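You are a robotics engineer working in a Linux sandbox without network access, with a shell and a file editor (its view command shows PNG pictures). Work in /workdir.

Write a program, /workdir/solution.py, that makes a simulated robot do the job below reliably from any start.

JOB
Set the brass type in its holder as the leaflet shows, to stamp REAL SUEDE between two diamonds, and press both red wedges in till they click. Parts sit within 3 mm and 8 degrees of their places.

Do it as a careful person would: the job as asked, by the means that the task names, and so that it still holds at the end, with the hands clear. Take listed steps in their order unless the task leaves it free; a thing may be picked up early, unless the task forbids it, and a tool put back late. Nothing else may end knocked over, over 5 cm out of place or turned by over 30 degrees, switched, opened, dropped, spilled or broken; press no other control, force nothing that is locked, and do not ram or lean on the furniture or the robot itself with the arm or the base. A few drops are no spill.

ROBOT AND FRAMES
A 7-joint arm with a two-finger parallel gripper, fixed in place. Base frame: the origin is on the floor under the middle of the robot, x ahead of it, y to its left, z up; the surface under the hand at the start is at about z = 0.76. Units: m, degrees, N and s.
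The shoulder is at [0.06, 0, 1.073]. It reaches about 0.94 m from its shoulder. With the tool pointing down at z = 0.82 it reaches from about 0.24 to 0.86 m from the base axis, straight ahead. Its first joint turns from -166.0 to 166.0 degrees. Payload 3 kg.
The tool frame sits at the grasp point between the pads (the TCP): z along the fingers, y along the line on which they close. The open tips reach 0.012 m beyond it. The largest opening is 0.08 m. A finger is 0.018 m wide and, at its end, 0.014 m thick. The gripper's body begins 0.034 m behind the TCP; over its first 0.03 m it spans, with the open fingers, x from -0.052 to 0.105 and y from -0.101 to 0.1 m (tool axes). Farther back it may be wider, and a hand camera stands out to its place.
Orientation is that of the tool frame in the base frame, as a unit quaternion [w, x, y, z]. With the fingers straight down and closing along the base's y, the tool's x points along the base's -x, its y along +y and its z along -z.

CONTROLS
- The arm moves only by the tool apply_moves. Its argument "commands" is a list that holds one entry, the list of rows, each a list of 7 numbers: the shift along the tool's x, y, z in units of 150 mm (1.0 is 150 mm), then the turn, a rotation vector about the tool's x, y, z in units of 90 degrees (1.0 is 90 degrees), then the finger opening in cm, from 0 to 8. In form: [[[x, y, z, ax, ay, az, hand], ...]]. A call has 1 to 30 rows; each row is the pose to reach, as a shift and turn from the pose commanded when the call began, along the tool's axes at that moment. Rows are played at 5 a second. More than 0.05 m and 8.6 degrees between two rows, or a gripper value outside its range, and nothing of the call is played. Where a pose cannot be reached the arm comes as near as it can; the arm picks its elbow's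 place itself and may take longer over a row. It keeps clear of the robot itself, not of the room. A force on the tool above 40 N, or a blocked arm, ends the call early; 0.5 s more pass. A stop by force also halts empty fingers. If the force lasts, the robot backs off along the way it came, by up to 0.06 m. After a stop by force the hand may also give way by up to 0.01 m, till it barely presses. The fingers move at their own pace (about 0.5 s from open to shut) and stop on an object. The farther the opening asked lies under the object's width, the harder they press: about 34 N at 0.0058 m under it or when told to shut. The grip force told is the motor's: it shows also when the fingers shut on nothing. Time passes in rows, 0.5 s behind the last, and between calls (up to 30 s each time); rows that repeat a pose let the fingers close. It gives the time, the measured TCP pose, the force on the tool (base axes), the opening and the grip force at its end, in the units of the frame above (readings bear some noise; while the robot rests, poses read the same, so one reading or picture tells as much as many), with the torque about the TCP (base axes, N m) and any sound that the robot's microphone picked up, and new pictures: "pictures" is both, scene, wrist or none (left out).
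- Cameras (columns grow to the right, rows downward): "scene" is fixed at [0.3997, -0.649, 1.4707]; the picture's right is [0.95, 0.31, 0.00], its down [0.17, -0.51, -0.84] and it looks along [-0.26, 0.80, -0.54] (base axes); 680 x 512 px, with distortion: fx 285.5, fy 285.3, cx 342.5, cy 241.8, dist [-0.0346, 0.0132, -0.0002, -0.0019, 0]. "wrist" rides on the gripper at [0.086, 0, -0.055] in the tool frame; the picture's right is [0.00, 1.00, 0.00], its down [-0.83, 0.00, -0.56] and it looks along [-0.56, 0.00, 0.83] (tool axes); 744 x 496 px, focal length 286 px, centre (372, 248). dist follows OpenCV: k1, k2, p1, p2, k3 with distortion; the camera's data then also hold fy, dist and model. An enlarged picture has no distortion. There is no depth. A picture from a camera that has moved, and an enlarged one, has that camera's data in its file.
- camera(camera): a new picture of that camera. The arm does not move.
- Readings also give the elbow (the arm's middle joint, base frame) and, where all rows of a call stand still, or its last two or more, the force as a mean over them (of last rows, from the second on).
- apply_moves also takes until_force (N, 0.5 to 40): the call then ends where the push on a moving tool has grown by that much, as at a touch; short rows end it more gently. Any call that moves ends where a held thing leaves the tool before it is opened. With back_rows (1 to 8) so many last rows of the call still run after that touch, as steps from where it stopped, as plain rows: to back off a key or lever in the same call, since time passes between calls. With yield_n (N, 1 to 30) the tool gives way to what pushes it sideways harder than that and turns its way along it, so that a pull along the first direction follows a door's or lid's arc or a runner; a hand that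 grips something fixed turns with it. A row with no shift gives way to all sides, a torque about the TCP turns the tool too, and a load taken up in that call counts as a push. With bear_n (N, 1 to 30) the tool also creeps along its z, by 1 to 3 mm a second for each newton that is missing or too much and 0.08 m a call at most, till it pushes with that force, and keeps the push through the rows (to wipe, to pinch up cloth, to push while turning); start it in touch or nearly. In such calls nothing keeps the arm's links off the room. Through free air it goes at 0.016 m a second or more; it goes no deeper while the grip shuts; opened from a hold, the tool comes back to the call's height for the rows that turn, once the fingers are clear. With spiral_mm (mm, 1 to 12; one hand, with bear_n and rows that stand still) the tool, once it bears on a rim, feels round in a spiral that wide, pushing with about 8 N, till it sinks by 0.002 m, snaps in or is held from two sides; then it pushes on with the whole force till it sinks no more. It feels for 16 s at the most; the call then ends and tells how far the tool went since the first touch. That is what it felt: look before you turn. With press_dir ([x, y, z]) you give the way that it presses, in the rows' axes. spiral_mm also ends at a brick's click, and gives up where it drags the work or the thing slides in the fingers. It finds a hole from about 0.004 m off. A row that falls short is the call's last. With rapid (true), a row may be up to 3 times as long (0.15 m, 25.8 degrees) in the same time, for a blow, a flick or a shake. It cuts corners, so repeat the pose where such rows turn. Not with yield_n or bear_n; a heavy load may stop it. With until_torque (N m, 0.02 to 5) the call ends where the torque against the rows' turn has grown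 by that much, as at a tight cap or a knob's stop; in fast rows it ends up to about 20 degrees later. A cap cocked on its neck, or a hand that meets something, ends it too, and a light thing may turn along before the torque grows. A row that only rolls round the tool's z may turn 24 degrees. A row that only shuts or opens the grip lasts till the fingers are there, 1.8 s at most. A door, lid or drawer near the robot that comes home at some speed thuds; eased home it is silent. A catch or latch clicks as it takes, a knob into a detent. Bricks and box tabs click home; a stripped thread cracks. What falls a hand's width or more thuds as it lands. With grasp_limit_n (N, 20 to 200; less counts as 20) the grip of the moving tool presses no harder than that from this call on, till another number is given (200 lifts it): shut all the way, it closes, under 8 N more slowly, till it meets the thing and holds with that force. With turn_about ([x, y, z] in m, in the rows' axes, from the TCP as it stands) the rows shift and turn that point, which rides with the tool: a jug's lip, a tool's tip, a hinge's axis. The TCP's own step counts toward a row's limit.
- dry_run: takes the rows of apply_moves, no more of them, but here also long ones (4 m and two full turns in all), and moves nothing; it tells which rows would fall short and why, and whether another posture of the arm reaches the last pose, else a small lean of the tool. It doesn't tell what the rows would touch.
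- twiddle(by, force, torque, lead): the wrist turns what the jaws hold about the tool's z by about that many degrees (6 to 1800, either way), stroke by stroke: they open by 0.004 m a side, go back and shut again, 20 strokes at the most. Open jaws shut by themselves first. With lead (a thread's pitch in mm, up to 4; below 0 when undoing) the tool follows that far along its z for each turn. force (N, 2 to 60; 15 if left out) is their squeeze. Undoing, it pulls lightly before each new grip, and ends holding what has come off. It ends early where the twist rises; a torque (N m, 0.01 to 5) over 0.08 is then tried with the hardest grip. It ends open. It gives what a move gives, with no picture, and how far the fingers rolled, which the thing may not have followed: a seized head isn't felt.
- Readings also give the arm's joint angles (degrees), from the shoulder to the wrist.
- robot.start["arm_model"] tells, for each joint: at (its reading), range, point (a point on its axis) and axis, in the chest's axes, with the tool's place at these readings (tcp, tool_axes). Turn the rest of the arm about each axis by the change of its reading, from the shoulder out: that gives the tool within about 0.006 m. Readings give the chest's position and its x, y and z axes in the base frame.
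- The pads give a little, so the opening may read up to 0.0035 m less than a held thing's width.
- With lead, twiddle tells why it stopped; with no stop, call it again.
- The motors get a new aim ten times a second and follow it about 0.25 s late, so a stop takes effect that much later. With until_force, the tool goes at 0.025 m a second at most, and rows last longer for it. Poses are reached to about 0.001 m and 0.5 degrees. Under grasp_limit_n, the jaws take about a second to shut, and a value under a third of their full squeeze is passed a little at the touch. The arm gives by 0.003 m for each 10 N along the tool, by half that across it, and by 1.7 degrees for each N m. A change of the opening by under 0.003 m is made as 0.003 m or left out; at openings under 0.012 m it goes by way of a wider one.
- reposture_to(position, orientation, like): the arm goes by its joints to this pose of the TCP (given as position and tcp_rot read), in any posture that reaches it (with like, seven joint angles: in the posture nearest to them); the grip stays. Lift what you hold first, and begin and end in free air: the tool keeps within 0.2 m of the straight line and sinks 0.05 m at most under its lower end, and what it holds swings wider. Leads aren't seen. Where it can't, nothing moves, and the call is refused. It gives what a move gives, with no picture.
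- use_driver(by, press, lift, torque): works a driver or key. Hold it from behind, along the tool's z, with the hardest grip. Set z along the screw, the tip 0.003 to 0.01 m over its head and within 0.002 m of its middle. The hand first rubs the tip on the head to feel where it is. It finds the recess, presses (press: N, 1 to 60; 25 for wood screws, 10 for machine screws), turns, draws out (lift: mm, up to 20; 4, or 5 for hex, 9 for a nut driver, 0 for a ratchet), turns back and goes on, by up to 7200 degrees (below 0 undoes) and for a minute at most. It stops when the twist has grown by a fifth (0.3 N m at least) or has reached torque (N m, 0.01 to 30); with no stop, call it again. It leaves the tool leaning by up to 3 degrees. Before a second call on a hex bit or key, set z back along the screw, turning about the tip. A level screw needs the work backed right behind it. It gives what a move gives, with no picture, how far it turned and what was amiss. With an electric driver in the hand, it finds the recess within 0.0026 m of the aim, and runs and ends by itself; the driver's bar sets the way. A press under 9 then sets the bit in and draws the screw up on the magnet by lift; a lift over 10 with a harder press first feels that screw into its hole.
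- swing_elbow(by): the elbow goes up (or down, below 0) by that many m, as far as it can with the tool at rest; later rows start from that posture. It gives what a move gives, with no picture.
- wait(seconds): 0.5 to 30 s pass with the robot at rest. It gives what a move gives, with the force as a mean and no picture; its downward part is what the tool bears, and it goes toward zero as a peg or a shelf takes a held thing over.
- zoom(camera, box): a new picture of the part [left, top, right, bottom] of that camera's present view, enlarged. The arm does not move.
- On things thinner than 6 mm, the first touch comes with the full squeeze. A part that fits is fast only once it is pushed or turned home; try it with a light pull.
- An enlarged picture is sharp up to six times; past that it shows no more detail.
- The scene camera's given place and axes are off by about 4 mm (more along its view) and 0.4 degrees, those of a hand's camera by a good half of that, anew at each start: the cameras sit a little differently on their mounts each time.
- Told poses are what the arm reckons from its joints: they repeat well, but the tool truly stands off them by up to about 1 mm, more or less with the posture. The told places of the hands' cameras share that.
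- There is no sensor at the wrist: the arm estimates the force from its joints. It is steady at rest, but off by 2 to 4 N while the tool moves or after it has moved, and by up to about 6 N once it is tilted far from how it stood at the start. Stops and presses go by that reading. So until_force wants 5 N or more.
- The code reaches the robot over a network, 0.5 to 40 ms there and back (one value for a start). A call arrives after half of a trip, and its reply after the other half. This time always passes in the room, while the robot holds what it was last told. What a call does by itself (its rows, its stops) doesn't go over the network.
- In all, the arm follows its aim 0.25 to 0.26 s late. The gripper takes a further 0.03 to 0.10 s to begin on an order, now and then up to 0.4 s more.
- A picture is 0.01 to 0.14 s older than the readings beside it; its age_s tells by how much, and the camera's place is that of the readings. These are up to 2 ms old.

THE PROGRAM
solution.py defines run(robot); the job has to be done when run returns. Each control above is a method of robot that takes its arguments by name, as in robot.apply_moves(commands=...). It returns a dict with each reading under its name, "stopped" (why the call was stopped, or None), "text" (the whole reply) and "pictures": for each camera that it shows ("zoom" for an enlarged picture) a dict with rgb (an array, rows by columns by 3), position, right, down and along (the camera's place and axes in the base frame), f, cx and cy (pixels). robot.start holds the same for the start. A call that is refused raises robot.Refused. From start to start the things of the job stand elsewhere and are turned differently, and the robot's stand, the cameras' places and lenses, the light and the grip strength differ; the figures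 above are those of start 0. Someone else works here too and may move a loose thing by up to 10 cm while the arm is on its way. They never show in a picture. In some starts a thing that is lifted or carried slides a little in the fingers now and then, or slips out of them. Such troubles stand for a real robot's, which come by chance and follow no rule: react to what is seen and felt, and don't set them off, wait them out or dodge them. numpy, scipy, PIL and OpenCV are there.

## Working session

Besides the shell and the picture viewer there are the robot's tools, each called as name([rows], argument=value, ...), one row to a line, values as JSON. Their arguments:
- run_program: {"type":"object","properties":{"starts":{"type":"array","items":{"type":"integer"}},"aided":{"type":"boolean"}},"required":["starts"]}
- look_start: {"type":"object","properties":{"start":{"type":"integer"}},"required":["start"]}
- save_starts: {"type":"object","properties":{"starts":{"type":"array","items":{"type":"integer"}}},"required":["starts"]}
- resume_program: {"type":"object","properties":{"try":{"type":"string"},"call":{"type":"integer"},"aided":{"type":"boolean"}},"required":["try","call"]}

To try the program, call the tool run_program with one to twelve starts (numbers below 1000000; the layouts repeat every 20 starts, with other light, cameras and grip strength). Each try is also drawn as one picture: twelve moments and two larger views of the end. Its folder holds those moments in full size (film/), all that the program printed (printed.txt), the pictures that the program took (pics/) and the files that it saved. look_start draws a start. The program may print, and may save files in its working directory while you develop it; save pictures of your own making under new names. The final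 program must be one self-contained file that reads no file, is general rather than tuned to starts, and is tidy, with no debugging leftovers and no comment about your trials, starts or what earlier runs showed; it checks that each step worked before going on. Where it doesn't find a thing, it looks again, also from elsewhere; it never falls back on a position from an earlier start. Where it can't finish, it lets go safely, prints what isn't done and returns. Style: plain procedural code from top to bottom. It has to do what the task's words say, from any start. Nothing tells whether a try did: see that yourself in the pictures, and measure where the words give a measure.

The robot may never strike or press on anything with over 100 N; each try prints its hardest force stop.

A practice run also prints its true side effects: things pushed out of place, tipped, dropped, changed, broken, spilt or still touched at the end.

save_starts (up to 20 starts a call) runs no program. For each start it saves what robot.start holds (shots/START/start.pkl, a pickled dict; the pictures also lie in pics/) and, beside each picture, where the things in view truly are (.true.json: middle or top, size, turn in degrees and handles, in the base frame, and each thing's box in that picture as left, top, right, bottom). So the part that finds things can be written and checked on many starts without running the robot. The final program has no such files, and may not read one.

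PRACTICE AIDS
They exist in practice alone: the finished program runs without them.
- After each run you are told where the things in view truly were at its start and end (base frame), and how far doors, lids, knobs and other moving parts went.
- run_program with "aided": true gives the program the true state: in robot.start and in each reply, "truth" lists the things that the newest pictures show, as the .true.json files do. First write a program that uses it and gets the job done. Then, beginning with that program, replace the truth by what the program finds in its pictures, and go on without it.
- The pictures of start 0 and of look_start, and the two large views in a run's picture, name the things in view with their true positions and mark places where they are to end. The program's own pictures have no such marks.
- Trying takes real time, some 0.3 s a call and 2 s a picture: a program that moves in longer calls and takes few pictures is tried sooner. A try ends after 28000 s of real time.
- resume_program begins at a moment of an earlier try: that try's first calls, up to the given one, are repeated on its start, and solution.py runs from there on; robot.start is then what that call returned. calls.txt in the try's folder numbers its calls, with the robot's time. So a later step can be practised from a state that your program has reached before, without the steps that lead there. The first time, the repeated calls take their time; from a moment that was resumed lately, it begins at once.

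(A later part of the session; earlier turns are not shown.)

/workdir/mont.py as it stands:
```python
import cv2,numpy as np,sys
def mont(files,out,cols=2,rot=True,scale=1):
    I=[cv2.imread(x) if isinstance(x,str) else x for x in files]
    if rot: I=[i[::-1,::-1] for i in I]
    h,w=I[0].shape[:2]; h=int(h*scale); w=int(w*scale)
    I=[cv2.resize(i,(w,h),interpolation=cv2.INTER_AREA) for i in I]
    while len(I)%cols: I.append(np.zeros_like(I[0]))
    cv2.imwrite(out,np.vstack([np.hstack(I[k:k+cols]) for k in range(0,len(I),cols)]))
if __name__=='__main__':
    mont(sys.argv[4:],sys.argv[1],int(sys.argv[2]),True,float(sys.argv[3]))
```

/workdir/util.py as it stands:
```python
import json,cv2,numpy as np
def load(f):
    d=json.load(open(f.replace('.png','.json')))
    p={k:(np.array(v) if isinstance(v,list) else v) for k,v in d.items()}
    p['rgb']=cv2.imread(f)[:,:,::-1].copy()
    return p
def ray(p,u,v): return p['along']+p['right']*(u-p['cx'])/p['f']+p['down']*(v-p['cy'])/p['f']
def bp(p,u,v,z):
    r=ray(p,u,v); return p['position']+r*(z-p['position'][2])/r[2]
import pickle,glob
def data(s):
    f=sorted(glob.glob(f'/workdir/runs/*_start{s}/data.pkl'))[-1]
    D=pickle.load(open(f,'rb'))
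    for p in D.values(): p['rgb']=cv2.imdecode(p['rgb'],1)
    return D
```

View /tmp/a.png

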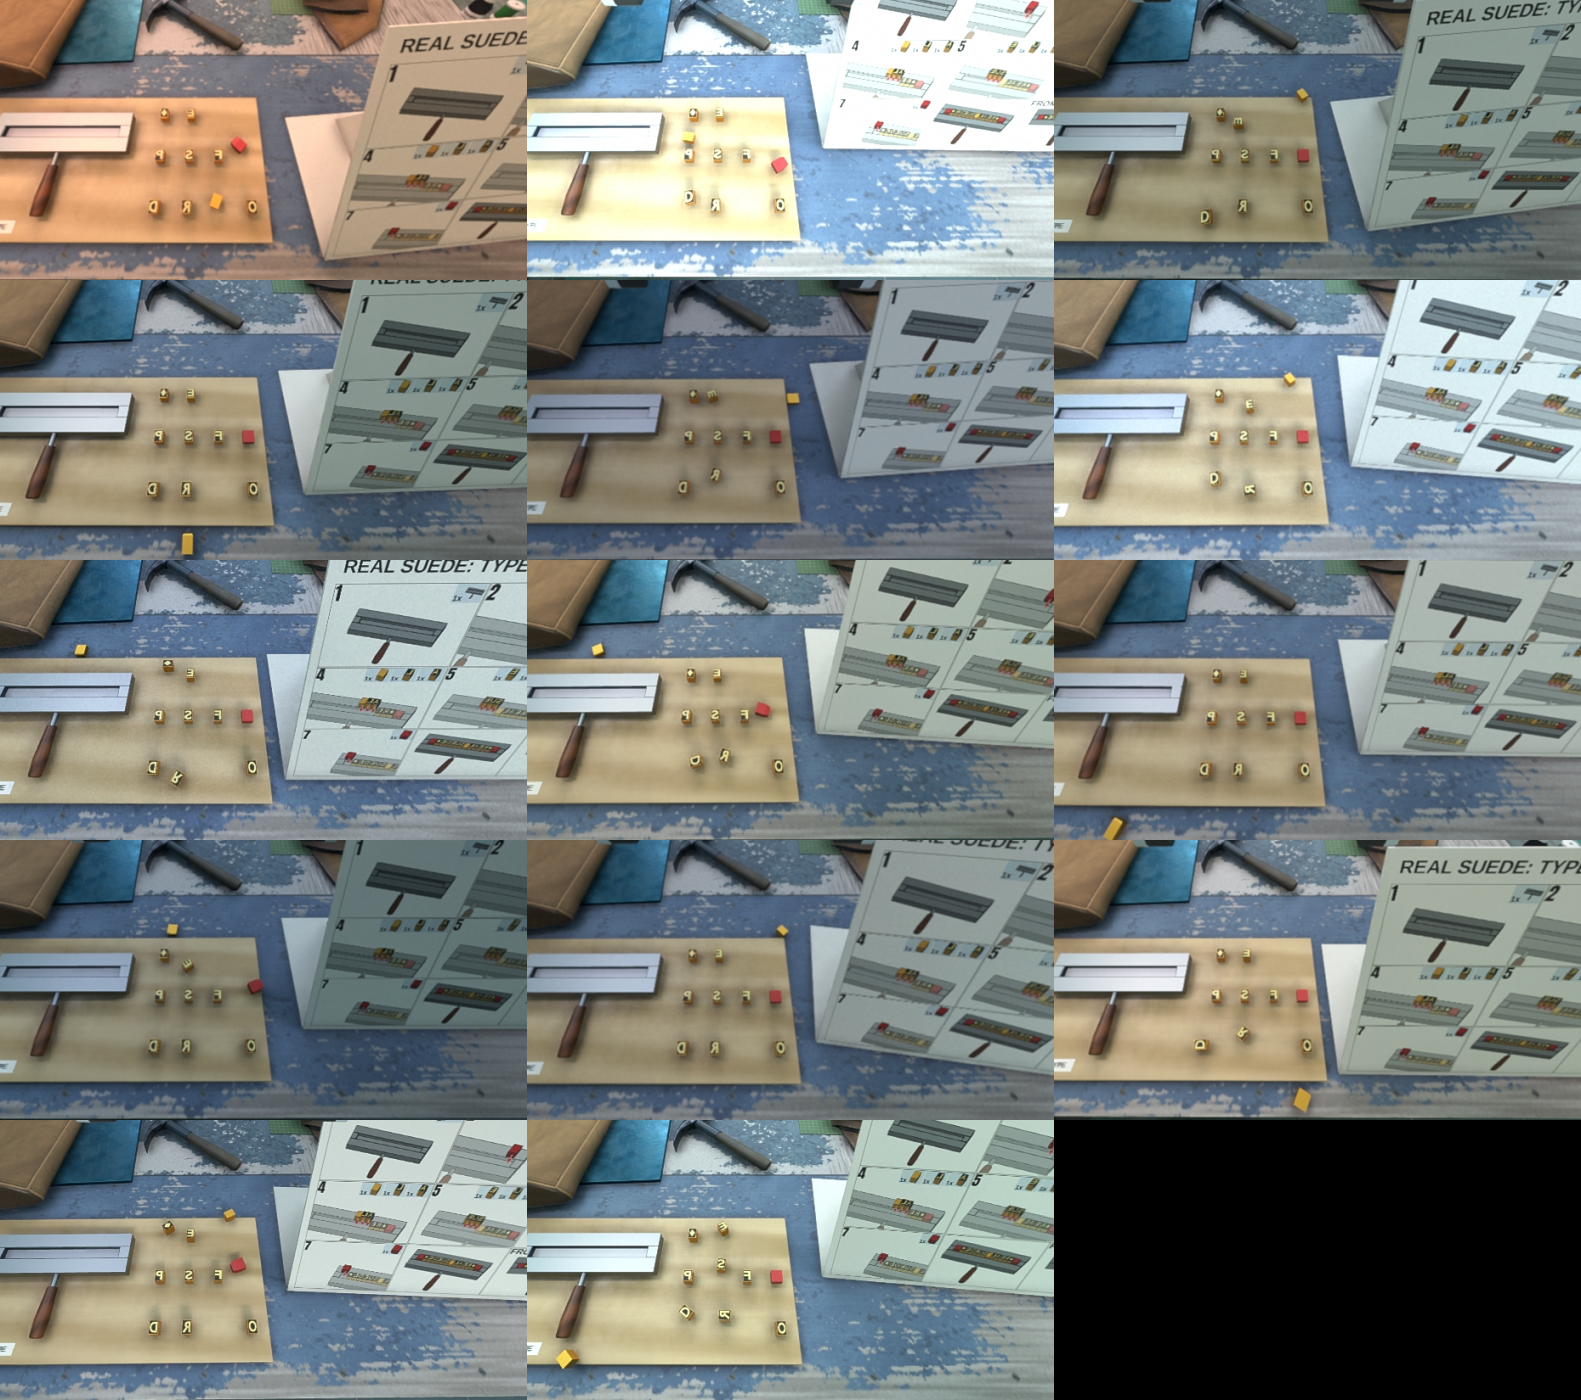

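```bash
mkdir -p /workdir/src; cd /workdir/src; cat > a_geom.py <<'E'
"""Sets brass type in its holder to stamp REAL SUEDE between two diamonds.

Lengths are in mm and angles in degrees; only the calls to the robot use its own units.
A pose is a pair (axes, origin). The holder's frame has x along the channel to the right,
y away from the handle, and its origin under the channel's middle, on the board.
"""
import cv2
import numpy as np
from scipy import ndimage
from scipy.optimize import least_squares
from scipy.spatial import ConvexHull
from scipy.spatial.transform import Rotation

X, Y, Z = np.eye(3)


# ---------------------------------------------------------------- geometry

def turn(axis, degrees):
    return Rotation.from_rotvec(np.asarray(axis, float) * degrees, degrees=True).as_matrix()


def wrap(degrees):
    return (degrees + 180) % 360 - 180


def heading(v):
    return float(np.degrees(np.arctan2(v[1], v[0])))


def unit(v):
    return v / np.maximum(np.linalg.norm(v, axis=-1, keepdims=True), 1e-9)


def to_world(pose, points):
    return np.asarray(points, float) @ pose[0].T + pose[1]


def to_local(pose, points):
    return (np.asarray(points, float) - pose[1]) @ pose[0]


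def compose(outer, inner):
    return outer[0] @ inner[0], to_world(outer, inner[1])


def inverse(pose):
    return pose[0].T, -pose[1] @ pose[0]


def nudged(pose, step, axes=np.eye(3)):
    """The pose shifted by step[:3] and turned about its origin by step[3:], both along axes."""
    return turn(axes @ step[3:], 1) @ pose[0], pose[1] + axes @ step[:3]


def solid(corners):
    """A convex body: its corners, face planes, and edges with the two faces that meet there."""
    corners = np.array(corners, float)
    planes = np.unique(ConvexHull(corners).equations.round(5) + 0.0, axis=0)
    on = np.abs(corners @ planes[:, :3].T + planes[:, 3]) < 0.02
    edges = [(a, b, *np.flatnonzero(on[a] & on[b])[:2]) for a in range(len(corners))
             for b in range(a) if (on[a] & on[b]).sum() >= 2]
    return {"corners": corners, "planes": planes, "edges": np.array(edges)}


def box(xs, ys, zs):
    return solid([(x, y, z) for x in xs for y in ys for z in zs])


def tapered(wide, deep, high, foot_high, foot_in):
    """A block about its middle, drawn in on all sides at its foot."""
    rings = ((high / 2, 0), (foot_high - high / 2, 0), (-high / 2, foot_in))
    return solid([(i * (wide / 2 - d), j * (deep / 2 - d), z)
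                  for z, d in rings for i in (-1, 1) for j in (-1, 1)])


def placed(body, pose):
    normals = body["planes"][:, :3] @ pose[0].T
    planes = np.c_[normals, body["planes"][:, 3] - normals @ pose[1]]
    return {"corners": to_world(pose, body["corners"]), "planes": planes, "edges": body["edges"]}


def clearance(body, points):
    """How far each point is outside the body, at least; below 0 inside."""
    return (points @ body["planes"][:, :3].T + body["planes"][:, 3]).max(-1)


def hidden(bodies, eye, points):
    """Which points lie behind one of the bodies as seen from the eye."""
    out = np.zeros(len(points), bool)
    for body in bodies:
        start = body["planes"][:, :3] @ eye + body["planes"][:, 3] + 0.03
        rate = (points - eye) @ body["planes"][:, :3].T
        at = -start / np.where(np.abs(rate) < 1e-9, 1e-9, rate)
        enter = np.where(rate < 0, at, 0).max(1)
        leave = np.where(rate >= 0, at, 1).min(1)
        out |= enter < np.minimum(leave, 1)
    return out


# ---------------------------------------------------------------- pictures

def make_view(picture, mount=np.zeros(6)):
    """A picture with its camera's pose, corrected by the measured error of the camera's mount."""
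    axes = Rotation.from_matrix(np.c_[picture["right"], picture["down"], picture["along"]]).as_matrix()
    told = axes, np.array(picture["position"], float) * 1000
    image = cv2.GaussianBlur(np.asarray(picture["rgb"], np.float32), (0, 0), 0.8)
    return {"told": told, "pose": nudged(told, mount, axes), "image": image, "f": picture["f"],
            "centre": np.array([picture["cx"], picture["cy"]]) - 0.5}


def project(view, points):
    local = to_local(view["pose"], points)
    return view["centre"] + view["f"] * local[..., :2] / np.maximum(local[..., 2:], 1)


def on_level(view, pixels, z):
    """Where the rays through these pixels meet the level z."""
    flat = (np.asarray(pixels, float) - view["centre"]) / view["f"]
    rays = np.concatenate([flat, np.ones_like(flat[..., :1])], -1) @ view["pose"][0].T
    eye = view["pose"][1]
    return eye + rays * (z - eye[2]) / np.minimum(rays[..., 2:], -1e-3)


def in_picture(view, pixels, margin=0):
    size = np.array(view["image"].shape[1::-1])
    return ((pixels >= margin) & (pixels <= size - 1 - margin)).all(-1)


def pixels_per_mm(view, point):
    return view["f"] / max(to_local(view["pose"], point)[2], 1)


def sample(image, pixels):
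    flat = np.asarray(pixels, np.float32).reshape(pixels.shape[0], -1, 2)
    values = cv2.remap(image, flat, None, cv2.INTER_LINEAR, borderMode=cv2.BORDER_REPLICATE)
    return values.reshape(pixels.shape[:-1] + image.shape[2:])


def plane_grid(pose, xs, ys, z=0.0):
    return to_world(pose, np.stack([*np.meshgrid(xs, ys), np.full((len(ys), len(xs)), z)], -1))


# ---------------------------------------------------------------- fitting bodies to edges

def edge_samples(view, bodies, pose, screens, spacing):
    """Points on the visible edges of the bodies and the edges' directions, in the bodies' frame."""
    eye = to_local(pose, view["pose"][1])
    points, tangents = [np.zeros((0, 3))], [np.zeros((0, 3))]
    for body in bodies:
        facing = body["planes"][:, :3] @ eye + body["planes"][:, 3] > 0
        for a, b, left, right in body["edges"]:
            if facing[left] or facing[right]:
                ends = body["corners"][[a, b]]
                length = np.linalg.norm(np.diff(project(view, to_world(pose, ends)), axis=0))
                count = int(min(length / spacing, 60))
                points.append(ends[0] + np.outer((np.arange(count) + 0.5) / max(count, 1), ends[1] - ends[0]))
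                tangents.append(np.tile(unit(ends[1] - ends[0]), (count, 1)))
    points, tangents = np.vstack(points), np.vstack(tangents)
    world = to_world(pose, points)
    seen = in_picture(view, project(view, world), 4) & ~hidden(bodies, eye, points)
    seen &= ~hidden(screens, view["pose"][1], world)
    return points[seen], tangents[seen]


def edge_profiles(view, points, tangents, reach):
    """The contrast across each edge point, up to reach pixels either side, and its peaks."""
    pixels = project(view, points)
    along = unit(project(view, points + 0.1 * tangents) - pixels)
    normals = along[:, ::-1] * [1, -1]
    across = np.arange(-reach - 2, reach + 3)
    grid = (pixels[:, None, None] + across[:, None, None] * normals[:, None, None]
            + np.arange(-2, 3)[:, None] * along[:, None, None])
    colour = sample(view["image"], grid).mean(2)
    slope = np.linalg.norm(colour[:, 2:] - colour[:, :-2], axis=-1)
    before, here, after = slope[:, :-2], slope[:, 1:-1], slope[:, 2:]
    contrast = here / (colour[:, 2:-2].mean(-1) + 40)
    strength = np.where((here >= before) & (here > after), contrast ** 2 / (contrast ** 2 + 0.07 ** 2), 0)
    offset = across[2:-2] + np.clip(0.5 * (after - before) / np.maximum(2 * here - before - after, 1e-6), -1, 1)
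    return pixels, normals, offset, strength


def fit(views, bodies, pose, spread, search=None, screens=(), axes=np.eye(3), spacing=7):
    """Moves the bodies till their edges lie on the pictures' edges.

    spread tells how far the pose may be off in each of its six freedoms (along axes); search lists
    steps that are tried first. Returns the pose, the share of edge that was found, and the matches.
    """
    spread = np.maximum(np.array(spread, float), 1e-3)
    moved = np.zeros(6)
    share, matches = 0.0, []
    for steps in ([search] if search is not None else []) + [None, None]:
        rows = []
        for view in views:
            points, tangents = edge_samples(view, bodies, pose, screens, spacing)
            if len(points) < 6:
                continue
            world = to_world(pose, points)
            pixels, normals = edge_profiles(view, world, tangents @ pose[0].T, 0)[:2]
            slopes = np.stack([((project(view, to_world(nudged(pose, 0.01 * d, axes), points)) - pixels)
                                * normals).sum(1) * 100 for d in np.eye(6)], 1)
            rows.append((view, points, world, tangents @ pose[0].T, slopes))
        if not rows:
            return pose, 0.0, []
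        slopes = np.vstack([row[4] for row in rows])
        shifts = np.zeros((1, len(slopes))) if steps is None else steps @ slopes.T
        reach = int(min(np.abs(shifts).max(), 150)) + 6
        pixels, normals, offset, strength = (np.vstack(part) for part in zip(
            *[edge_profiles(view, world, tangents, reach) for view, _, world, tangents, _ in rows]))
        every = np.arange(len(slopes))
        step, gate = np.zeros(6), 1.5
        if steps is not None:
            grain = [np.diff(np.unique(column)).min() if np.ptp(column) else 0 for column in steps.T]
            gate = max(1.5, 0.4 * np.median(np.linalg.norm(slopes * grain, axis=1)))
            wide = np.arange(-int(2 * gate), int(2 * gate) + 1)
            soft = np.max([ndimage.shift(strength, (0, k), order=0) * np.exp(-0.5 * (k / gate) ** 2)
                           for k in wide], 0)
            index = np.clip(np.rint(shifts).astype(int) + reach, 0, 2 * reach)
            step = steps[soft[every, index].sum(1).argmax()].copy()
        for gate in (gate * 1.3, gate, 1.2, 1.0, 1.0):
            weight = strength * np.exp(-0.5 * ((offset - (slopes @ step)[:, None]) / gate) ** 2)
            best = weight.argmax(1)
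            weight, found = weight[every, best], offset[every, best]
            step = np.linalg.solve(slopes.T @ (slopes * weight[:, None]) + np.diag(spread ** -2.0),
                                   slopes.T @ (weight * found) - moved / spread ** 2)
        pose, moved, share = nudged(pose, step, axes), moved + step, float(weight.mean())
        cuts = np.cumsum([len(row[1]) for row in rows])[:-1]
        matches = list(zip([row[0] for row in rows], [row[1] for row in rows],
                           np.split(pixels + found[:, None] * normals, cuts),
                           np.split(normals, cuts), np.split(weight, cuts)))
    return pose, share, matches


def lattice(*ranges):
    """All steps that combine the six given (limit, count of steps to either side); 0 fixes a freedom."""
    values = [np.linspace(-r[0], r[0], 2 * r[1] + 1) if r else [0.0] for r in ranges]
    return np.stack(np.meshgrid(*values), -1).reshape(-1, 6)
E
cd ..; cat > dev.py <<'E'
import sys,glob,time
for f in sorted(glob.glob('/workdir/src/[a-y]_*.py')): exec(compile(open(f).read(),f,'exec'))
from util import data,load
from mont import mont
def draw(view,bodies,pose,im=None,screens=(),col=(0,255,0),k=1):
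    if im is None: im=cv2.resize(np.clip(view['image'],0,255).astype(np.uint8)[:,:,::-1],None,fx=k,fy=k,interpolation=cv2.INTER_CUBIC)
    im=np.ascontiguousarray(im)
    p,_=edge_samples(view,bodies,pose,screens,4/k)
    for u in project(view,to_world(pose,p)): cv2.circle(im,tuple(np.rint((u+.5)*k-.5).astype(int).tolist()),0,col,-1)
    return im
def truth(D):
    T={}
    for p in D.values():
        for t in p['truth']: T[(t['name'],tuple(t['centre']))]=t
    return list(T.values())
def true_holder(D):
    h=[t for t in truth(D) if 'holder' in t['name']][0]
    R=turn(Z,h['yaw']); return R,np.r_[np.array(h['centre'][:2])*1000,769]+R@[0,41,0]
S=[20,21,22,23,24,25,26,28,29,31,34,35,36,37]
E
cat > t1.py <<'E'
from dev import *
def holder(cw=8.5,cl=89.8,ci=1.1,ch=2.0,L=105,W=30,H=24,F=12):
    B=[]
    for s in(-1,1):
        B.append(solid([(x,s*y,z) for x in(-L,L) for y,z in((W,0),(W,H),(cw+ci,H),(cw,H-ch),(cw,0))]))
        B.append(solid([(s*x,y,z) for y in(-cw,cw) for x,z in((L,0),(L,H),(cl+ci,H),(cl,H-ch),(cl,0))]))
    B.append(box((-cl,cl),(-cw,cw),(0,F)))
    return B
HB=holder()
def calib(D,HB,names=('cal0','cal1','cal2','cal3','surv1')):
    H=true_holder(D); M=[]
    for n in names:
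        v=make_view(D[n])
        p,sh,m=fit([v],HB,H,(5,5,3,.5,.5,1),lattice((6,10),(6,10),(4,4),0,0,0))
        M+=m; 
    def res(x):
        Hh=nudged(H,np.r_[x[6:9],0,0,x[9]]); out=[]
        for v,P,uv,n,w in M:
            vv=dict(v,pose=nudged(v['told'],x[:6],v['told'][0]))
            out.append(((project(vv,to_world(Hh,P))-uv)*n).sum(1)*np.sqrt(w)/pixels_per_mm(v,H[1]))
        return np.concatenate(out)
    r=least_squares(res,np.zeros(10))
    return r.x,np.sqrt((r.fun**2).mean()),M,H
if __name__=='__main__':
  np.set_printoptions(precision=2,suppress=True,linewidth=200)
  for s in S:
    D=data(s); t=time.time()
    x,rms,M,H=calib(D,HB)
    print(s,x,'rms %.3f'%rms,[round(float(m[4].mean()),2) for m in M],round(time.time()-t,1))
E
python3 t1.py
```

```text
20 [ -0.98 -10.8   12.68  -0.24   0.08   0.31   0.17   0.97 -15.48  -0.21] rms 0.265 [0.72, 0.74, 0.67, 0.7, 0.68] 0.3
21 [  -0.72 -117.57  168.61    0.04   -0.29    0.32   -0.26   -0.83 -209.87   -0.14] rms 0.254 [0.69, 0.85, 0.7, 0.72, 0.67] 0.3
22 [  0.41 -17.6   27.01   0.09   0.37  -0.28   0.58  -0.84 -32.1    0.43] rms 0.261 [0.71, 0.78, 0.75, 0.71, 0.7] 0.3
23 [ -2.07 -11.05  20.02  -0.02   0.55  -0.38  -0.08   0.08 -16.23   0.44] rms 0.304 [0.7, 0.82, 0.75, 0.71, 0.74] 0.3
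24 [  0.77  19.48 -29.97  -0.02   0.06  -0.1   -1.7   -0.07  31.21   0.24] rms 0.259 [0.68, 0.74, 0.73, 0.7, 0.69] 0.3
25 [  0.7   19.55 -26.29  -0.13   0.06   0.1   -0.79  -0.43  36.29   0.29] rms 0.253 [0.66, 0.75, 0.73, 0.66, 0.69] 0.2
26 [ -3.27 -10.22  17.85   0.08   0.46  -0.14   0.21   0.29 -18.26   0.21] rms 0.260 [0.7, 0.81, 0.76, 0.7, 0.74] 0.3
28 [ -3.3   -9.94  12.41   0.15   0.16   0.4    0.43  -0.51 -15.36  -0.02] rms 0.278 [0.71, 0.8, 0.74, 0.71, 0.72] 0.2
29 [ -2.63 -21.56  36.96  -0.05   0.22  -0.62  -0.45  -0.24 -38.24   0.37] rms 0.274 [0.69, 0.77, 0.72, 0.68, 0.71] 0.3
31 [ -2.72 -16.03  19.08  -0.23  -0.02   0.35  -0.17  -0.38 -26.57  -0.07] rms 0.291 [0.72, 0.8, 0.71, 0.7, 0.75] 0.2
34 [ -0.93 -22.1   35.55   0.12   0.12  -0.11   0.86   0.03 -42.     0.19] rms 0.291 [0.73, 0.75, 0.72, 0.7, 0.71] 0.3
35 [ -1.83  12.29 -21.39   0.2    0.76  -0.49   0.12  -1.54  18.82   0.59] rms 0.283 [0.66, 0.79, 0.74, 0.72, 0.72] 0.2
36 [  0.14   8.27 -12.61   0.1    0.12   0.09   0.84   0.29  14.67   0.38] rms 0.241 [0.7, 0.79, 0.75, 0.69, 0.78] 0.2
37 [ 1.99  4.58 -4.56  0.03  0.08 -0.1   0.58  0.42  9.26  0.13] rms 0.262 [0.74, 0.82, 0.77, 0.72, 0.8] 0.3
```

```bash
cd /workdir; cat > t2.py <<'E'
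from t1 import *
np.set_printoptions(precision=2,suppress=True,linewidth=200)
def knots(d):
    cw,cl,ci,ch,W,F,ce=d
    return ([0,cl,cl+ce,105],[0,cw,cw+ci,W],[0,F,24-ch,24])
def holder2(d):
    cw,cl,ci,ch,W,F,ce=d;L=105;H=24
    B=[]
    for s in(-1,1):
        B.append(solid([(x,s*y,z) for x in(-L,L) for y,z in((W,0),(W,H),(cw+ci,H),(cw,H-ch),(cw,0))]))
        B.append(solid([(s*x,y,z) for y in(-cw,cw) for x,z in((L,0),(L,H),(cl+ce,H),(cl,H-ch),(cl,0))]))
    B.append(box((-cl,cl),(-cw,cw),(0,F)))
    return B
d=np.array([8.5,89.8,1.1,2.0,30,12,1.1])
H0=(turn(Z,-45),np.array([439,340,769.])+turn(Z,-45)@[0,41,0])
V=[(make_view(load(f'runs/005_start0/pics/{n}_zoom.png')),H0) for n in('012','013','014','016')]
for s in(22,25,29):
    D=data(s); V+=[(make_view(D[n]),true_holder(D)) for n in('cal0','cal1','cal2','cal3')]
P=[fit([v],holder2(d),H,(5,5,3,.5,.5,1),lattice((4,12),(4,12),(3,6),0,0,0))[0] for v,H in V]
for it in range(3):
    F=[fit([v],holder2(d),p,(5,5,3,.5,.5,1),lattice((.3,1),(.3,1),0,0,0,0)) for (v,H),p in zip(V,P)]
    P=[f[0] for f in F]; k0=knots(d)
    def res(x):
        k1=knots(x[:7]); out=[]
        for i,f in enumerate(F):
            v,Q,uv,n,w=f[2][0]
            Q=np.stack([np.sign(Q[:,j])*np.interp(np.abs(Q[:,j]),k0[j],k1[j]) for j in range(3)],1)
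            out.append(((project(v,to_world(nudged(f[0],x[7+6*i:13+6*i]),Q))-uv)*n).sum(1)*np.sqrt(w))
        return np.concatenate(out)
    r=least_squares(res,np.r_[d,np.zeros(6*len(F))],loss='soft_l1',f_scale=0.5); d=r.x[:7]
    print(d,np.sqrt((r.fun**2).mean()),np.array([f[1] for f in F]))
mont([draw(V[i][0],holder2(d),P[i]) for i in(1,3)],'/tmp/a.png',2)
E
python3 t2.py
```

```text
[ 8.49 89.73  1.05  1.94 29.93 12.15  1.03] 0.39996673685798356 [0.68 0.63 0.7  0.69 0.71 0.79 0.75 0.71 0.66 0.75 0.73 0.66 0.68 0.77 0.73 0.68]
[ 8.48 89.74  1.04  1.88 29.9  12.3   0.98] 0.4002744716361381 [0.68 0.62 0.68 0.69 0.74 0.79 0.76 0.72 0.68 0.76 0.74 0.68 0.68 0.78 0.73 0.7 ]
[ 8.47 89.82  1.04  1.85 29.87 12.56  0.9 ] 0.40070058466242453 [0.69 0.61 0.69 0.69 0.75 0.79 0.76 0.73 0.69 0.76 0.74 0.69 0.73 0.78 0.73 0.71]
```

View /tmp/a.png

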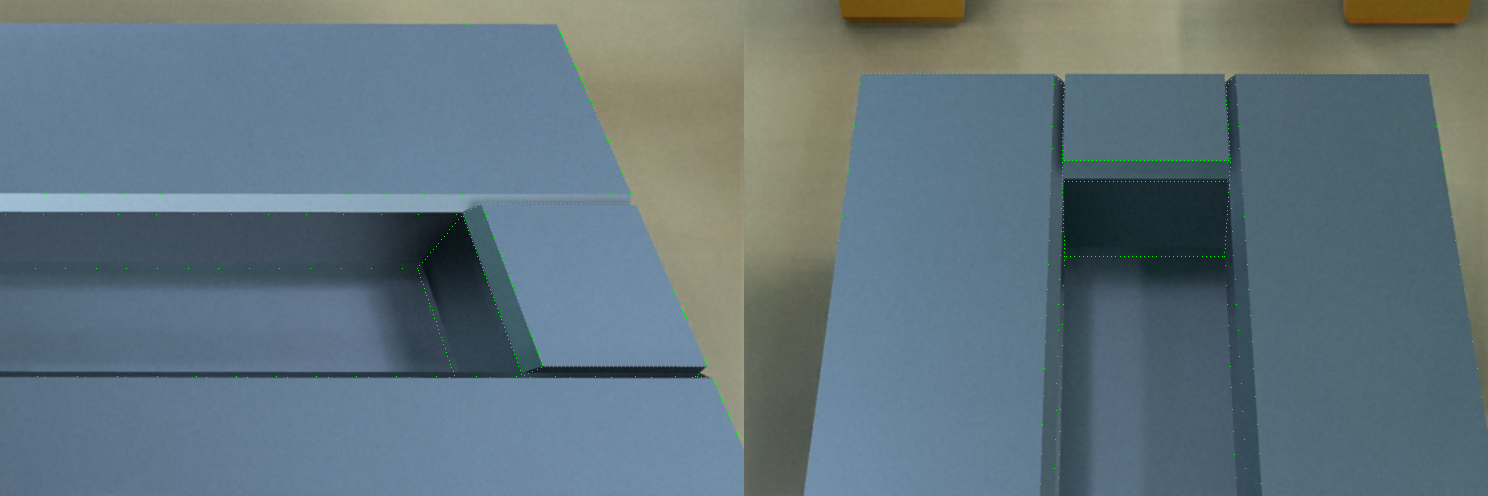

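```bash
cd /workdir; sed -i 's|min(length / spacing, 60)|min(length / spacing, 600)|' src/a_geom.py; for init in "8.45,90.1,1.1,1.7,30,13.5,1.1" "8.4,90.3,1.1,1.5,30,14,1.1" "8.4,90.0,1.1,1.6,30,13,1.1"; do sed -i "s|^d=np.array.*|d=np.array([$init])|" t2.py; python3 t2.py | tail -1; done
```

```text
[ 8.34 89.7   1.2   1.29 29.91 13.83  1.13] 0.31010005225272247 [0.74 0.59 0.63 0.83 0.76 0.8  0.78 0.8  0.74 0.77 0.75 0.77 0.76 0.79 0.75 0.8 ]
[ 8.32 89.6   1.21  1.22 29.88 13.99  1.2 ] 0.27846790015264045 [0.8  0.83 0.85 0.84 0.79 0.81 0.78 0.83 0.77 0.78 0.75 0.79 0.79 0.8  0.75 0.83]
[ 8.32 89.59  1.2   1.21 29.88 13.81  1.21] 0.2791120996347345 [0.79 0.81 0.84 0.83 0.79 0.82 0.79 0.83 0.77 0.78 0.75 0.8  0.79 0.8  0.76 0.83]
```

View /tmp/a.png

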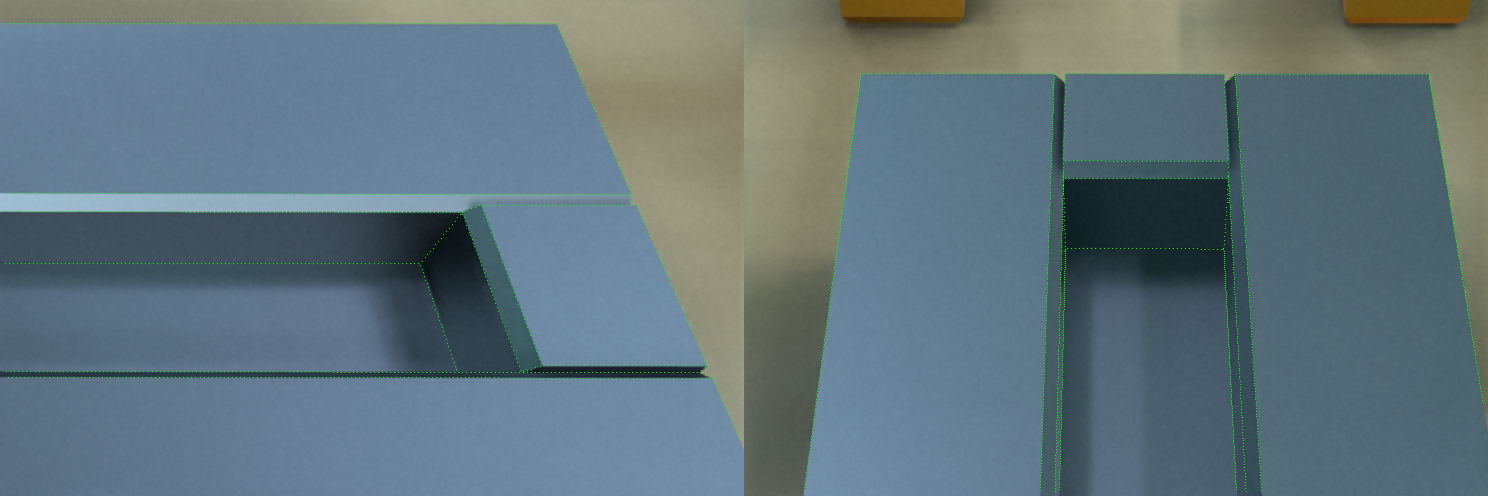

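```bash
cd /workdir; cat > t3.py <<'E'
from dev import *
mont([data(s)[n]['rgb'][:,:,::-1] for s in(25,24) for n in('fing2','fing8')],'/tmp/a.png',2)
E
python3 t3.py
```

```text
(no output)
```

View /tmp/a.png

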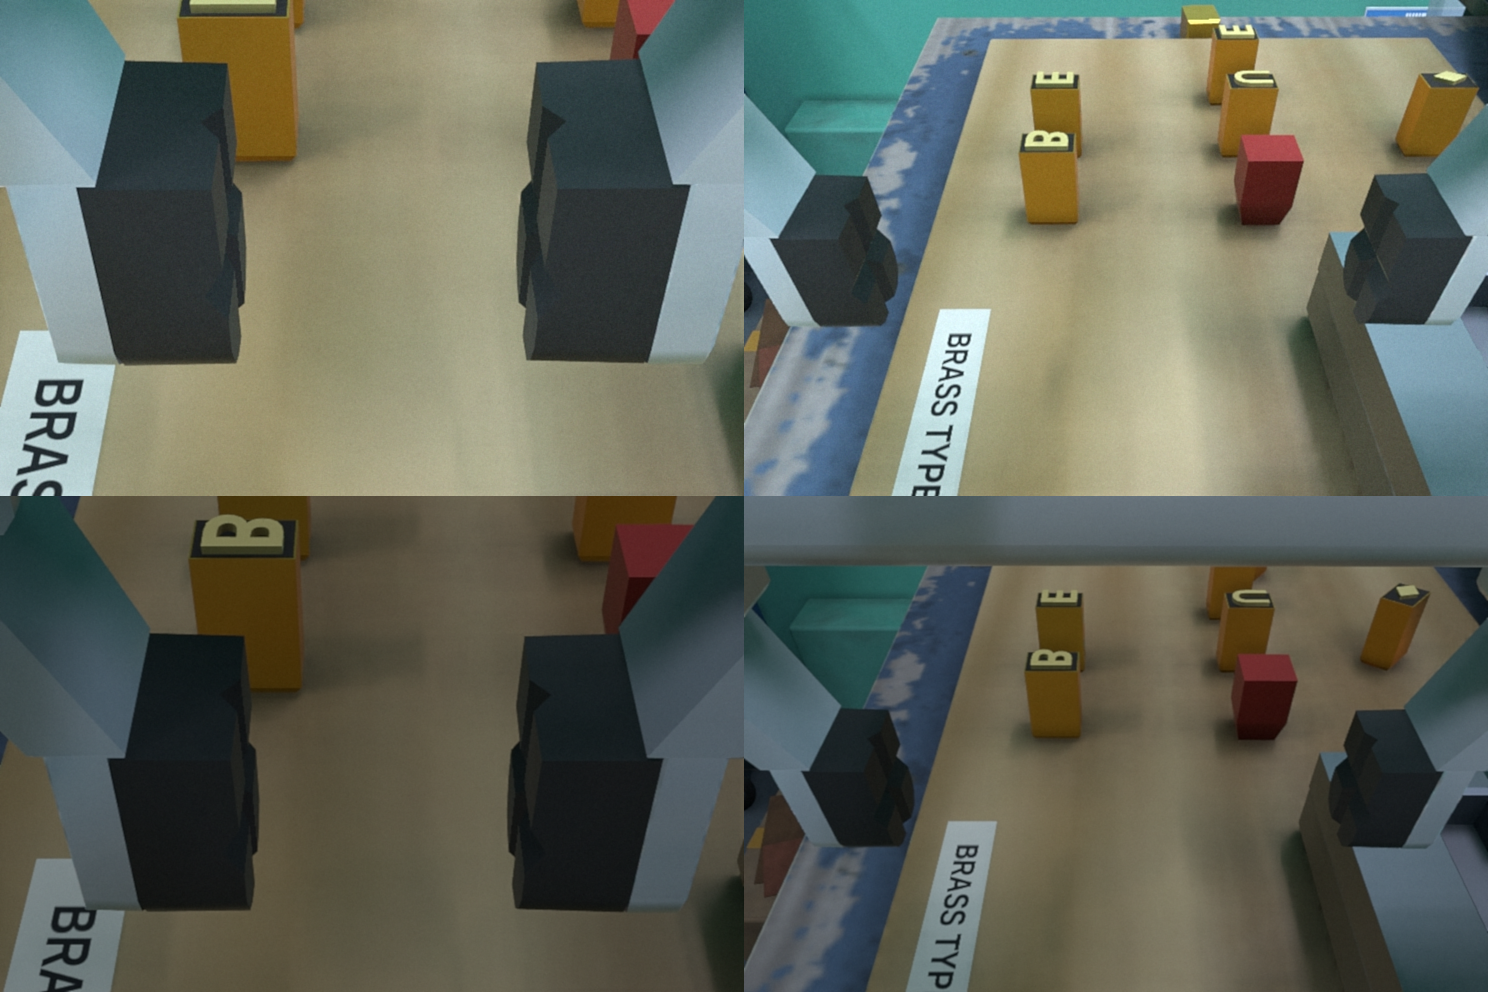

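```bash
cd /workdir; cat > t3.py <<'E'
from t1 import *
np.set_printoptions(precision=2,suppress=True,linewidth=200)
HB=holder(8.33,89.6,1.2,1.2,105,29.88,24,14)
def toolpose(p):
    q=p['tool'][1]; return Rotation.from_quat([*q[1:],q[0]]).as_matrix(),np.array(p['tool'][0])*1000
def wire(segs):
    c=np.array(segs,float).reshape(-1,3)
    return {'corners':c,'planes':np.array([[0,0,0,1.]]),'edges':np.array([(i,i+1,0,0) for i in range(0,len(c),2)])}
def segs(h,d):
    xf,yo,zt,xb,yi,ztip=d
    out=[]
    for s in(-1,1):
        out+=[((xf,s*(h+yo),zt+1),(xf,s*(h+yo),ztip-2)),((7.5,s*(h+1.5),ztip),(7.5,s*(h+9),ztip)),((xb,s*(h+1),zt),(xb,s*(h+7.5),zt)),((xf,s*(h+2),zt),(xf,s*(h+8),zt)),((xb+1,s*(h+yi),zt),(xf-1,s*(h+yi),zt))]
    return out
Ds={s:data(s) for s in S}
rel=[compose(inverse(toolpose(p)),make_view(p)['told']) for D in Ds.values() for n,p in D.items() if n[:3] in('cal','fin')]
print(np.mean([r[1] for r in rel],0),np.std([r[1] for r in rel],0),Rotation.from_matrix([r[0] for r in rel]).mean().as_matrix().round(4).tolist())
CAM=(Rotation.from_matrix([r[0] for r in rel]).mean().as_matrix(),np.mean([r[1] for r in rel],0))
def calib2(D):
    H=true_holder(D); M=[]
    for n in ('cal0','cal1','cal2','cal3','surv1'):
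        M+=fit([make_view(D[n])],HB,H,(5,5,3,.5,.5,1),lattice((6,10),(6,10),(4,4),0,0,0))[2]
    def res(x):
        Hh=nudged(H,np.r_[x[6:8],0,0,0,x[8]]); out=[]
        for v,P,uv,n,w in M:
            vv=dict(v,pose=nudged(v['told'],x[:6],v['told'][0]))
            out.append(((project(vv,to_world(Hh,P))-uv)*n).sum(1)*np.sqrt(w)/pixels_per_mm(v,H[1]))
        return np.concatenate(out)
    r=least_squares(res,np.zeros(9)); return r.x
X0={s:calib2(D) for s,D in Ds.items()}
d=np.array([8.8,9.8,-5,-8.8,8.5,11.5])
for it in range(4):
    F=[]
    for s,D in Ds.items():
        for n in('fing2','fing8'):
            v=make_view(D[n],X0[s][:6]); T=compose(v['told'],inverse(CAM)); h=D[n]['tool'][2]*500
            W=wire(segs(h,d)); p,sh,m=fit([v],[W],T,(2,2,2,.01,.01,.01),lattice((2,8),(2,8),(2,8),0,0,0),axes=T[0],spacing=4)
            Q=m[0][1]; sg=np.array(segs(h,d)); 
            tt=((Q[:,None]-sg[:,0])*(sg[:,1]-sg[:,0])).sum(-1)/((sg[:,1]-sg[:,0])**2).sum(-1)
            k=np.linalg.norm(Q[:,None]-sg[:,0]-tt[...,None]*(sg[:,1]-sg[:,0]),axis=-1).argmin(1)
            F.append((s,n,v,T,h,p,sh,m[0],k,tt[np.arange(len(Q)),k]))
    def res(x):
        out=[]
        for i,(s,n,v,T,h,p,sh,m,k,t) in enumerate(F):
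            sg=np.array(segs(h,x[:6])); Q=sg[k,0]+t[:,None]*(sg[k,1]-sg[k,0])+x[6+3*(i//2):9+3*(i//2)]
            out.append(((project(v,to_world(T,Q))-m[2])*m[3]).sum(1)*np.sqrt(m[4]))
        return np.concatenate(out+[x[6:].reshape(-1,3).mean(0)*100])
    r=least_squares(res,np.r_[d,np.zeros(3*len(S))],loss='soft_l1'); d=r.x[:6]; print(d,np.sqrt((r.fun**2).mean()),np.mean([f[6] for f in F]))
for s,o in zip(S,r.x[6:].reshape(-1,3)): print(s,X0[s],o,[round(f[6],2) for f in F if f[0]==s])
mont([draw(f[2],[wire(segs(f[4],d))],f[5]) for f in F[8:10]],'/tmp/a.png',2)
E
python3 t3.py
```

```text
[ 85.71   0.02 -54.87] [0.34 0.31 0.17] [[-0.0001, -0.8269, -0.5624], [1.0, -0.0, -0.0002], [0.0002, -0.5624, 0.8269]]
[ 9.    9.35 -5.4  -8.44  8.14 10.92] 0.6064098505145165 0.7381945224652285
[ 9.03  9.34 -5.4  -8.47  8.15 10.93] 0.621976710951945 0.7874705377119807
[ 9.03  9.34 -5.4  -8.48  8.15 10.93] 0.6242349669463702 0.7912777141149646
[ 9.03  9.34 -5.4  -8.49  8.15 10.93] 0.6249000019641856 0.7916332450586356
20 [-1.01 -2.07  0.12 -0.23  0.1   0.27  0.15  0.92 -0.17] [ 0.24 -0.21  0.17] [0.79, 0.77]
21 [-0.78  0.52 -4.77  0.09 -0.22  0.53 -0.13 -0.65 -0.33] [-0.25  0.04  0.18] [0.83, 0.81]
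22 [ 0.92  0.52  0.85  0.13  0.21  0.03  0.53 -0.89  0.07] [-0.27 -0.2   0.57] [0.81, 0.84]
23 [-1.45 -1.87  6.84  0.01  0.38 -0.11 -0.04  0.06  0.12] [ 0.27 -0.24 -0.39] [0.83, 0.75]
24 [ 0.76  2.01 -4.09 -0.    0.06 -0.14 -1.63 -0.06  0.28] [-0.13 -0.11 -0.19] [0.81, 0.82]
25 [ 0.75 -0.67  3.87 -0.1   0.04  0.09 -0.79 -0.29  0.28] [-0.1  -0.07  0.08] [0.79, 0.78]
26 [-2.58  0.06  3.04  0.1   0.27  0.15  0.25  0.22 -0.14] [ 0.07 -0.04  0.18] [0.81, 0.77]
28 [-3.43 -1.26 -0.16  0.16  0.22  0.33  0.33 -0.46  0.06] [ 0.11 -0.22  0.03] [0.82, 0.81]
29 [-2.62 -0.02  5.46 -0.03  0.25 -0.69 -0.42 -0.23  0.44] [ 0.39 -0.1  -0.28] [0.77, 0.69]
31 [-2.78 -1.03 -2.84 -0.21  0.01  0.29 -0.13 -0.31 -0.02] [ 0.25 -0.2  -0.08] [0.82, 0.81]
34 [-0.98  1.53  0.92  0.14  0.12  0.01  0.75 -0.02  0.08] [-0.21  0.    0.14] [0.8, 0.81]
35 [-1.8   1.84 -5.73  0.23  0.74 -0.48  0.14 -1.51  0.58] [-0.53 -0.45 -0.58] [0.7, 0.65]
36 [ 0.25  0.11 -0.41  0.12  0.08  0.11  0.9   0.3   0.34] [-0.02 -0.29  0.37] [0.84, 0.85]
37 [ 2.08 -0.63  3.21  0.02  0.05 -0.06  0.62  0.42  0.08] [ 0.18  0.2  -0.22] [0.81, 0.77]
```

View /tmp/a.png

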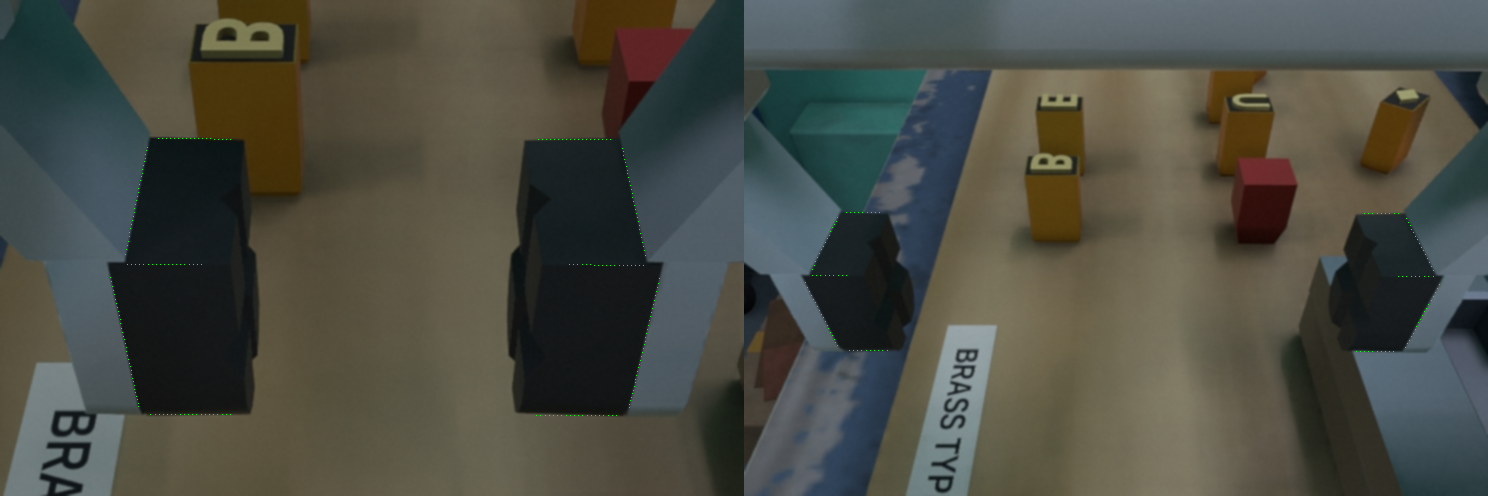

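```bash
cd /workdir; cat > t4.py <<'E'
from dev import *
np.set_printoptions(precision=2,suppress=True,linewidth=200)
def toolpose(p):
    q=p['tool'][1]; return Rotation.from_quat([*q[1:],q[0]]).as_matrix(),np.array(p['tool'][0])*1000
R0=np.array([[0,-.8269,-.5624],[1,0,0],[0,-.5624,.8269]])
for s in (22,25,35):
  for n,p in data(s).items():
    r=compose(inverse(toolpose(p)),make_view(p)['told']); print(s,n,r[1],Rotation.from_matrix(r[0]@R0.T).as_rotvec(degrees=True),p['position'],p['tool'][0]) if n in('wide1','surv1','cal0','cal1','cal2','fing8','fing2') else 0
E
python3 t4.py; python3 -c "
from util import data
p=data(25)['cal0'];print(p['position'].tolist(),p['right'].tolist(),p['tool'])"
```

```text
22 wide1 [ 86.03  -0.73 -54.82] [ 0.1  -0.06 -0.1 ] [0.34 0.45 1.15] [0.4005, 0.5137, 1.0989]
22 surv1 [ 86.03  -0.73 -54.82] [ 0.12 -0.06 -0.09] [0.34 0.45 1.15] [0.4005, 0.5137, 1.0989]
22 cal0 [ 86.02  -0.27 -55.04] [ 0.03 -0.05 -0.  ] [0.39 0.5  0.94] [0.4471, 0.5598, 0.889]
22 cal1 [ 85.33  -0.42 -54.98] [-0.02 -0.06 -0.06] [0.35 0.61 0.94] [0.4163, 0.5563, 0.8894]
22 cal2 [ 86.05   0.38 -55.03] [ 0.06  0.15 -0.06] [0.51 0.47 0.94] [0.4468, 0.5313, 0.8893]
22 fing8 [ 85.81   0.29 -54.68] [-0.    0.08  0.01] [0.39 0.47 0.87] [0.3325, 0.5307, 0.819]
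22 fing2 [ 85.81   0.29 -54.68] [0.01 0.09 0.01] [0.39 0.47 0.87] [0.3325, 0.5307, 0.819]
25 wide1 [ 85.48  -0.66 -54.81] [-0.12 -0.04 -0.1 ] [0.34 0.31 1.15] [0.4005, 0.3721, 1.0992]
25 surv1 [ 85.48  -1.09 -54.81] [-0.05 -0.04 -0.02] [0.34 0.31 1.15] [0.4005, 0.3721, 1.0992]
25 cal0 [ 85.45  -0.27 -54.94] [-0.09 -0.08  0.03] [0.39 0.36 0.94] [0.4464, 0.4184, 0.8892]
25 cal1 [ 85.17   0.   -54.87] [ 0.01  0.07 -0.05] [0.35 0.46 0.94] [0.4165, 0.4158, 0.8889]
25 cal2 [ 86.23  -0.04 -54.94] [ 0.05 -0.03 -0.01] [0.51 0.33 0.94] [0.4468, 0.3899, 0.8891]
25 fing8 [ 85.95   0.07 -54.66] [ 0.1  -0.09  0.08] [0.39 0.33 0.87] [0.3329, 0.3892, 0.8194]
25 fing2 [ 85.95   0.07 -54.66] [ 0.09 -0.08  0.09] [0.39 0.33 0.87] [0.3329, 0.3892, 0.8194]
35 wide1 [ 85.65  -0.37 -54.77] [0.1  0.01 0.09] [0.23 0.42 1.15] [0.2948, 0.4786, 1.0993]
35 surv1 [ 85.51  -0.37 -54.77] [0.17 0.01 0.13] [0.23 0.42 1.15] [0.2948, 0.4786, 1.0993]
35 cal0 [ 85.8   -0.44 -54.54] [ 0.12 -0.06 -0.02] [0.28 0.46 0.94] [0.3414, 0.5246, 0.8898]
35 cal1 [ 85.39  -0.08 -54.35] [-0.03 -0.11  0.04] [0.24 0.57 0.94] [0.3102, 0.5223, 0.8896]
35 cal2 [ 85.81   0.27 -55.03] [0.05 0.09 0.04] [0.4  0.44 0.94] [0.3411, 0.4968, 0.8899]
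35 fing8 [ 86.31   0.22 -54.83] [ 0.04 -0.01  0.  ] [0.29 0.44 0.87] [0.2272, 0.4962, 0.8198]
35 fing2 [ 86.31   0.22 -54.83] [ 0.04 -0.01 -0.  ] [0.29 0.44 0.87] [0.2272, 0.4962, 0.8198]
[0.3863, 0.3578, 0.9443] [-0.707, 0.7072, 0.0023] ([0.4464, 0.4184, 0.8892], [-0.001, -0.383, 0.924, 0.0], 0.08, [65.8, 19.6, -18.6, 122.9, 9.9, 38.9, -4.6])
```

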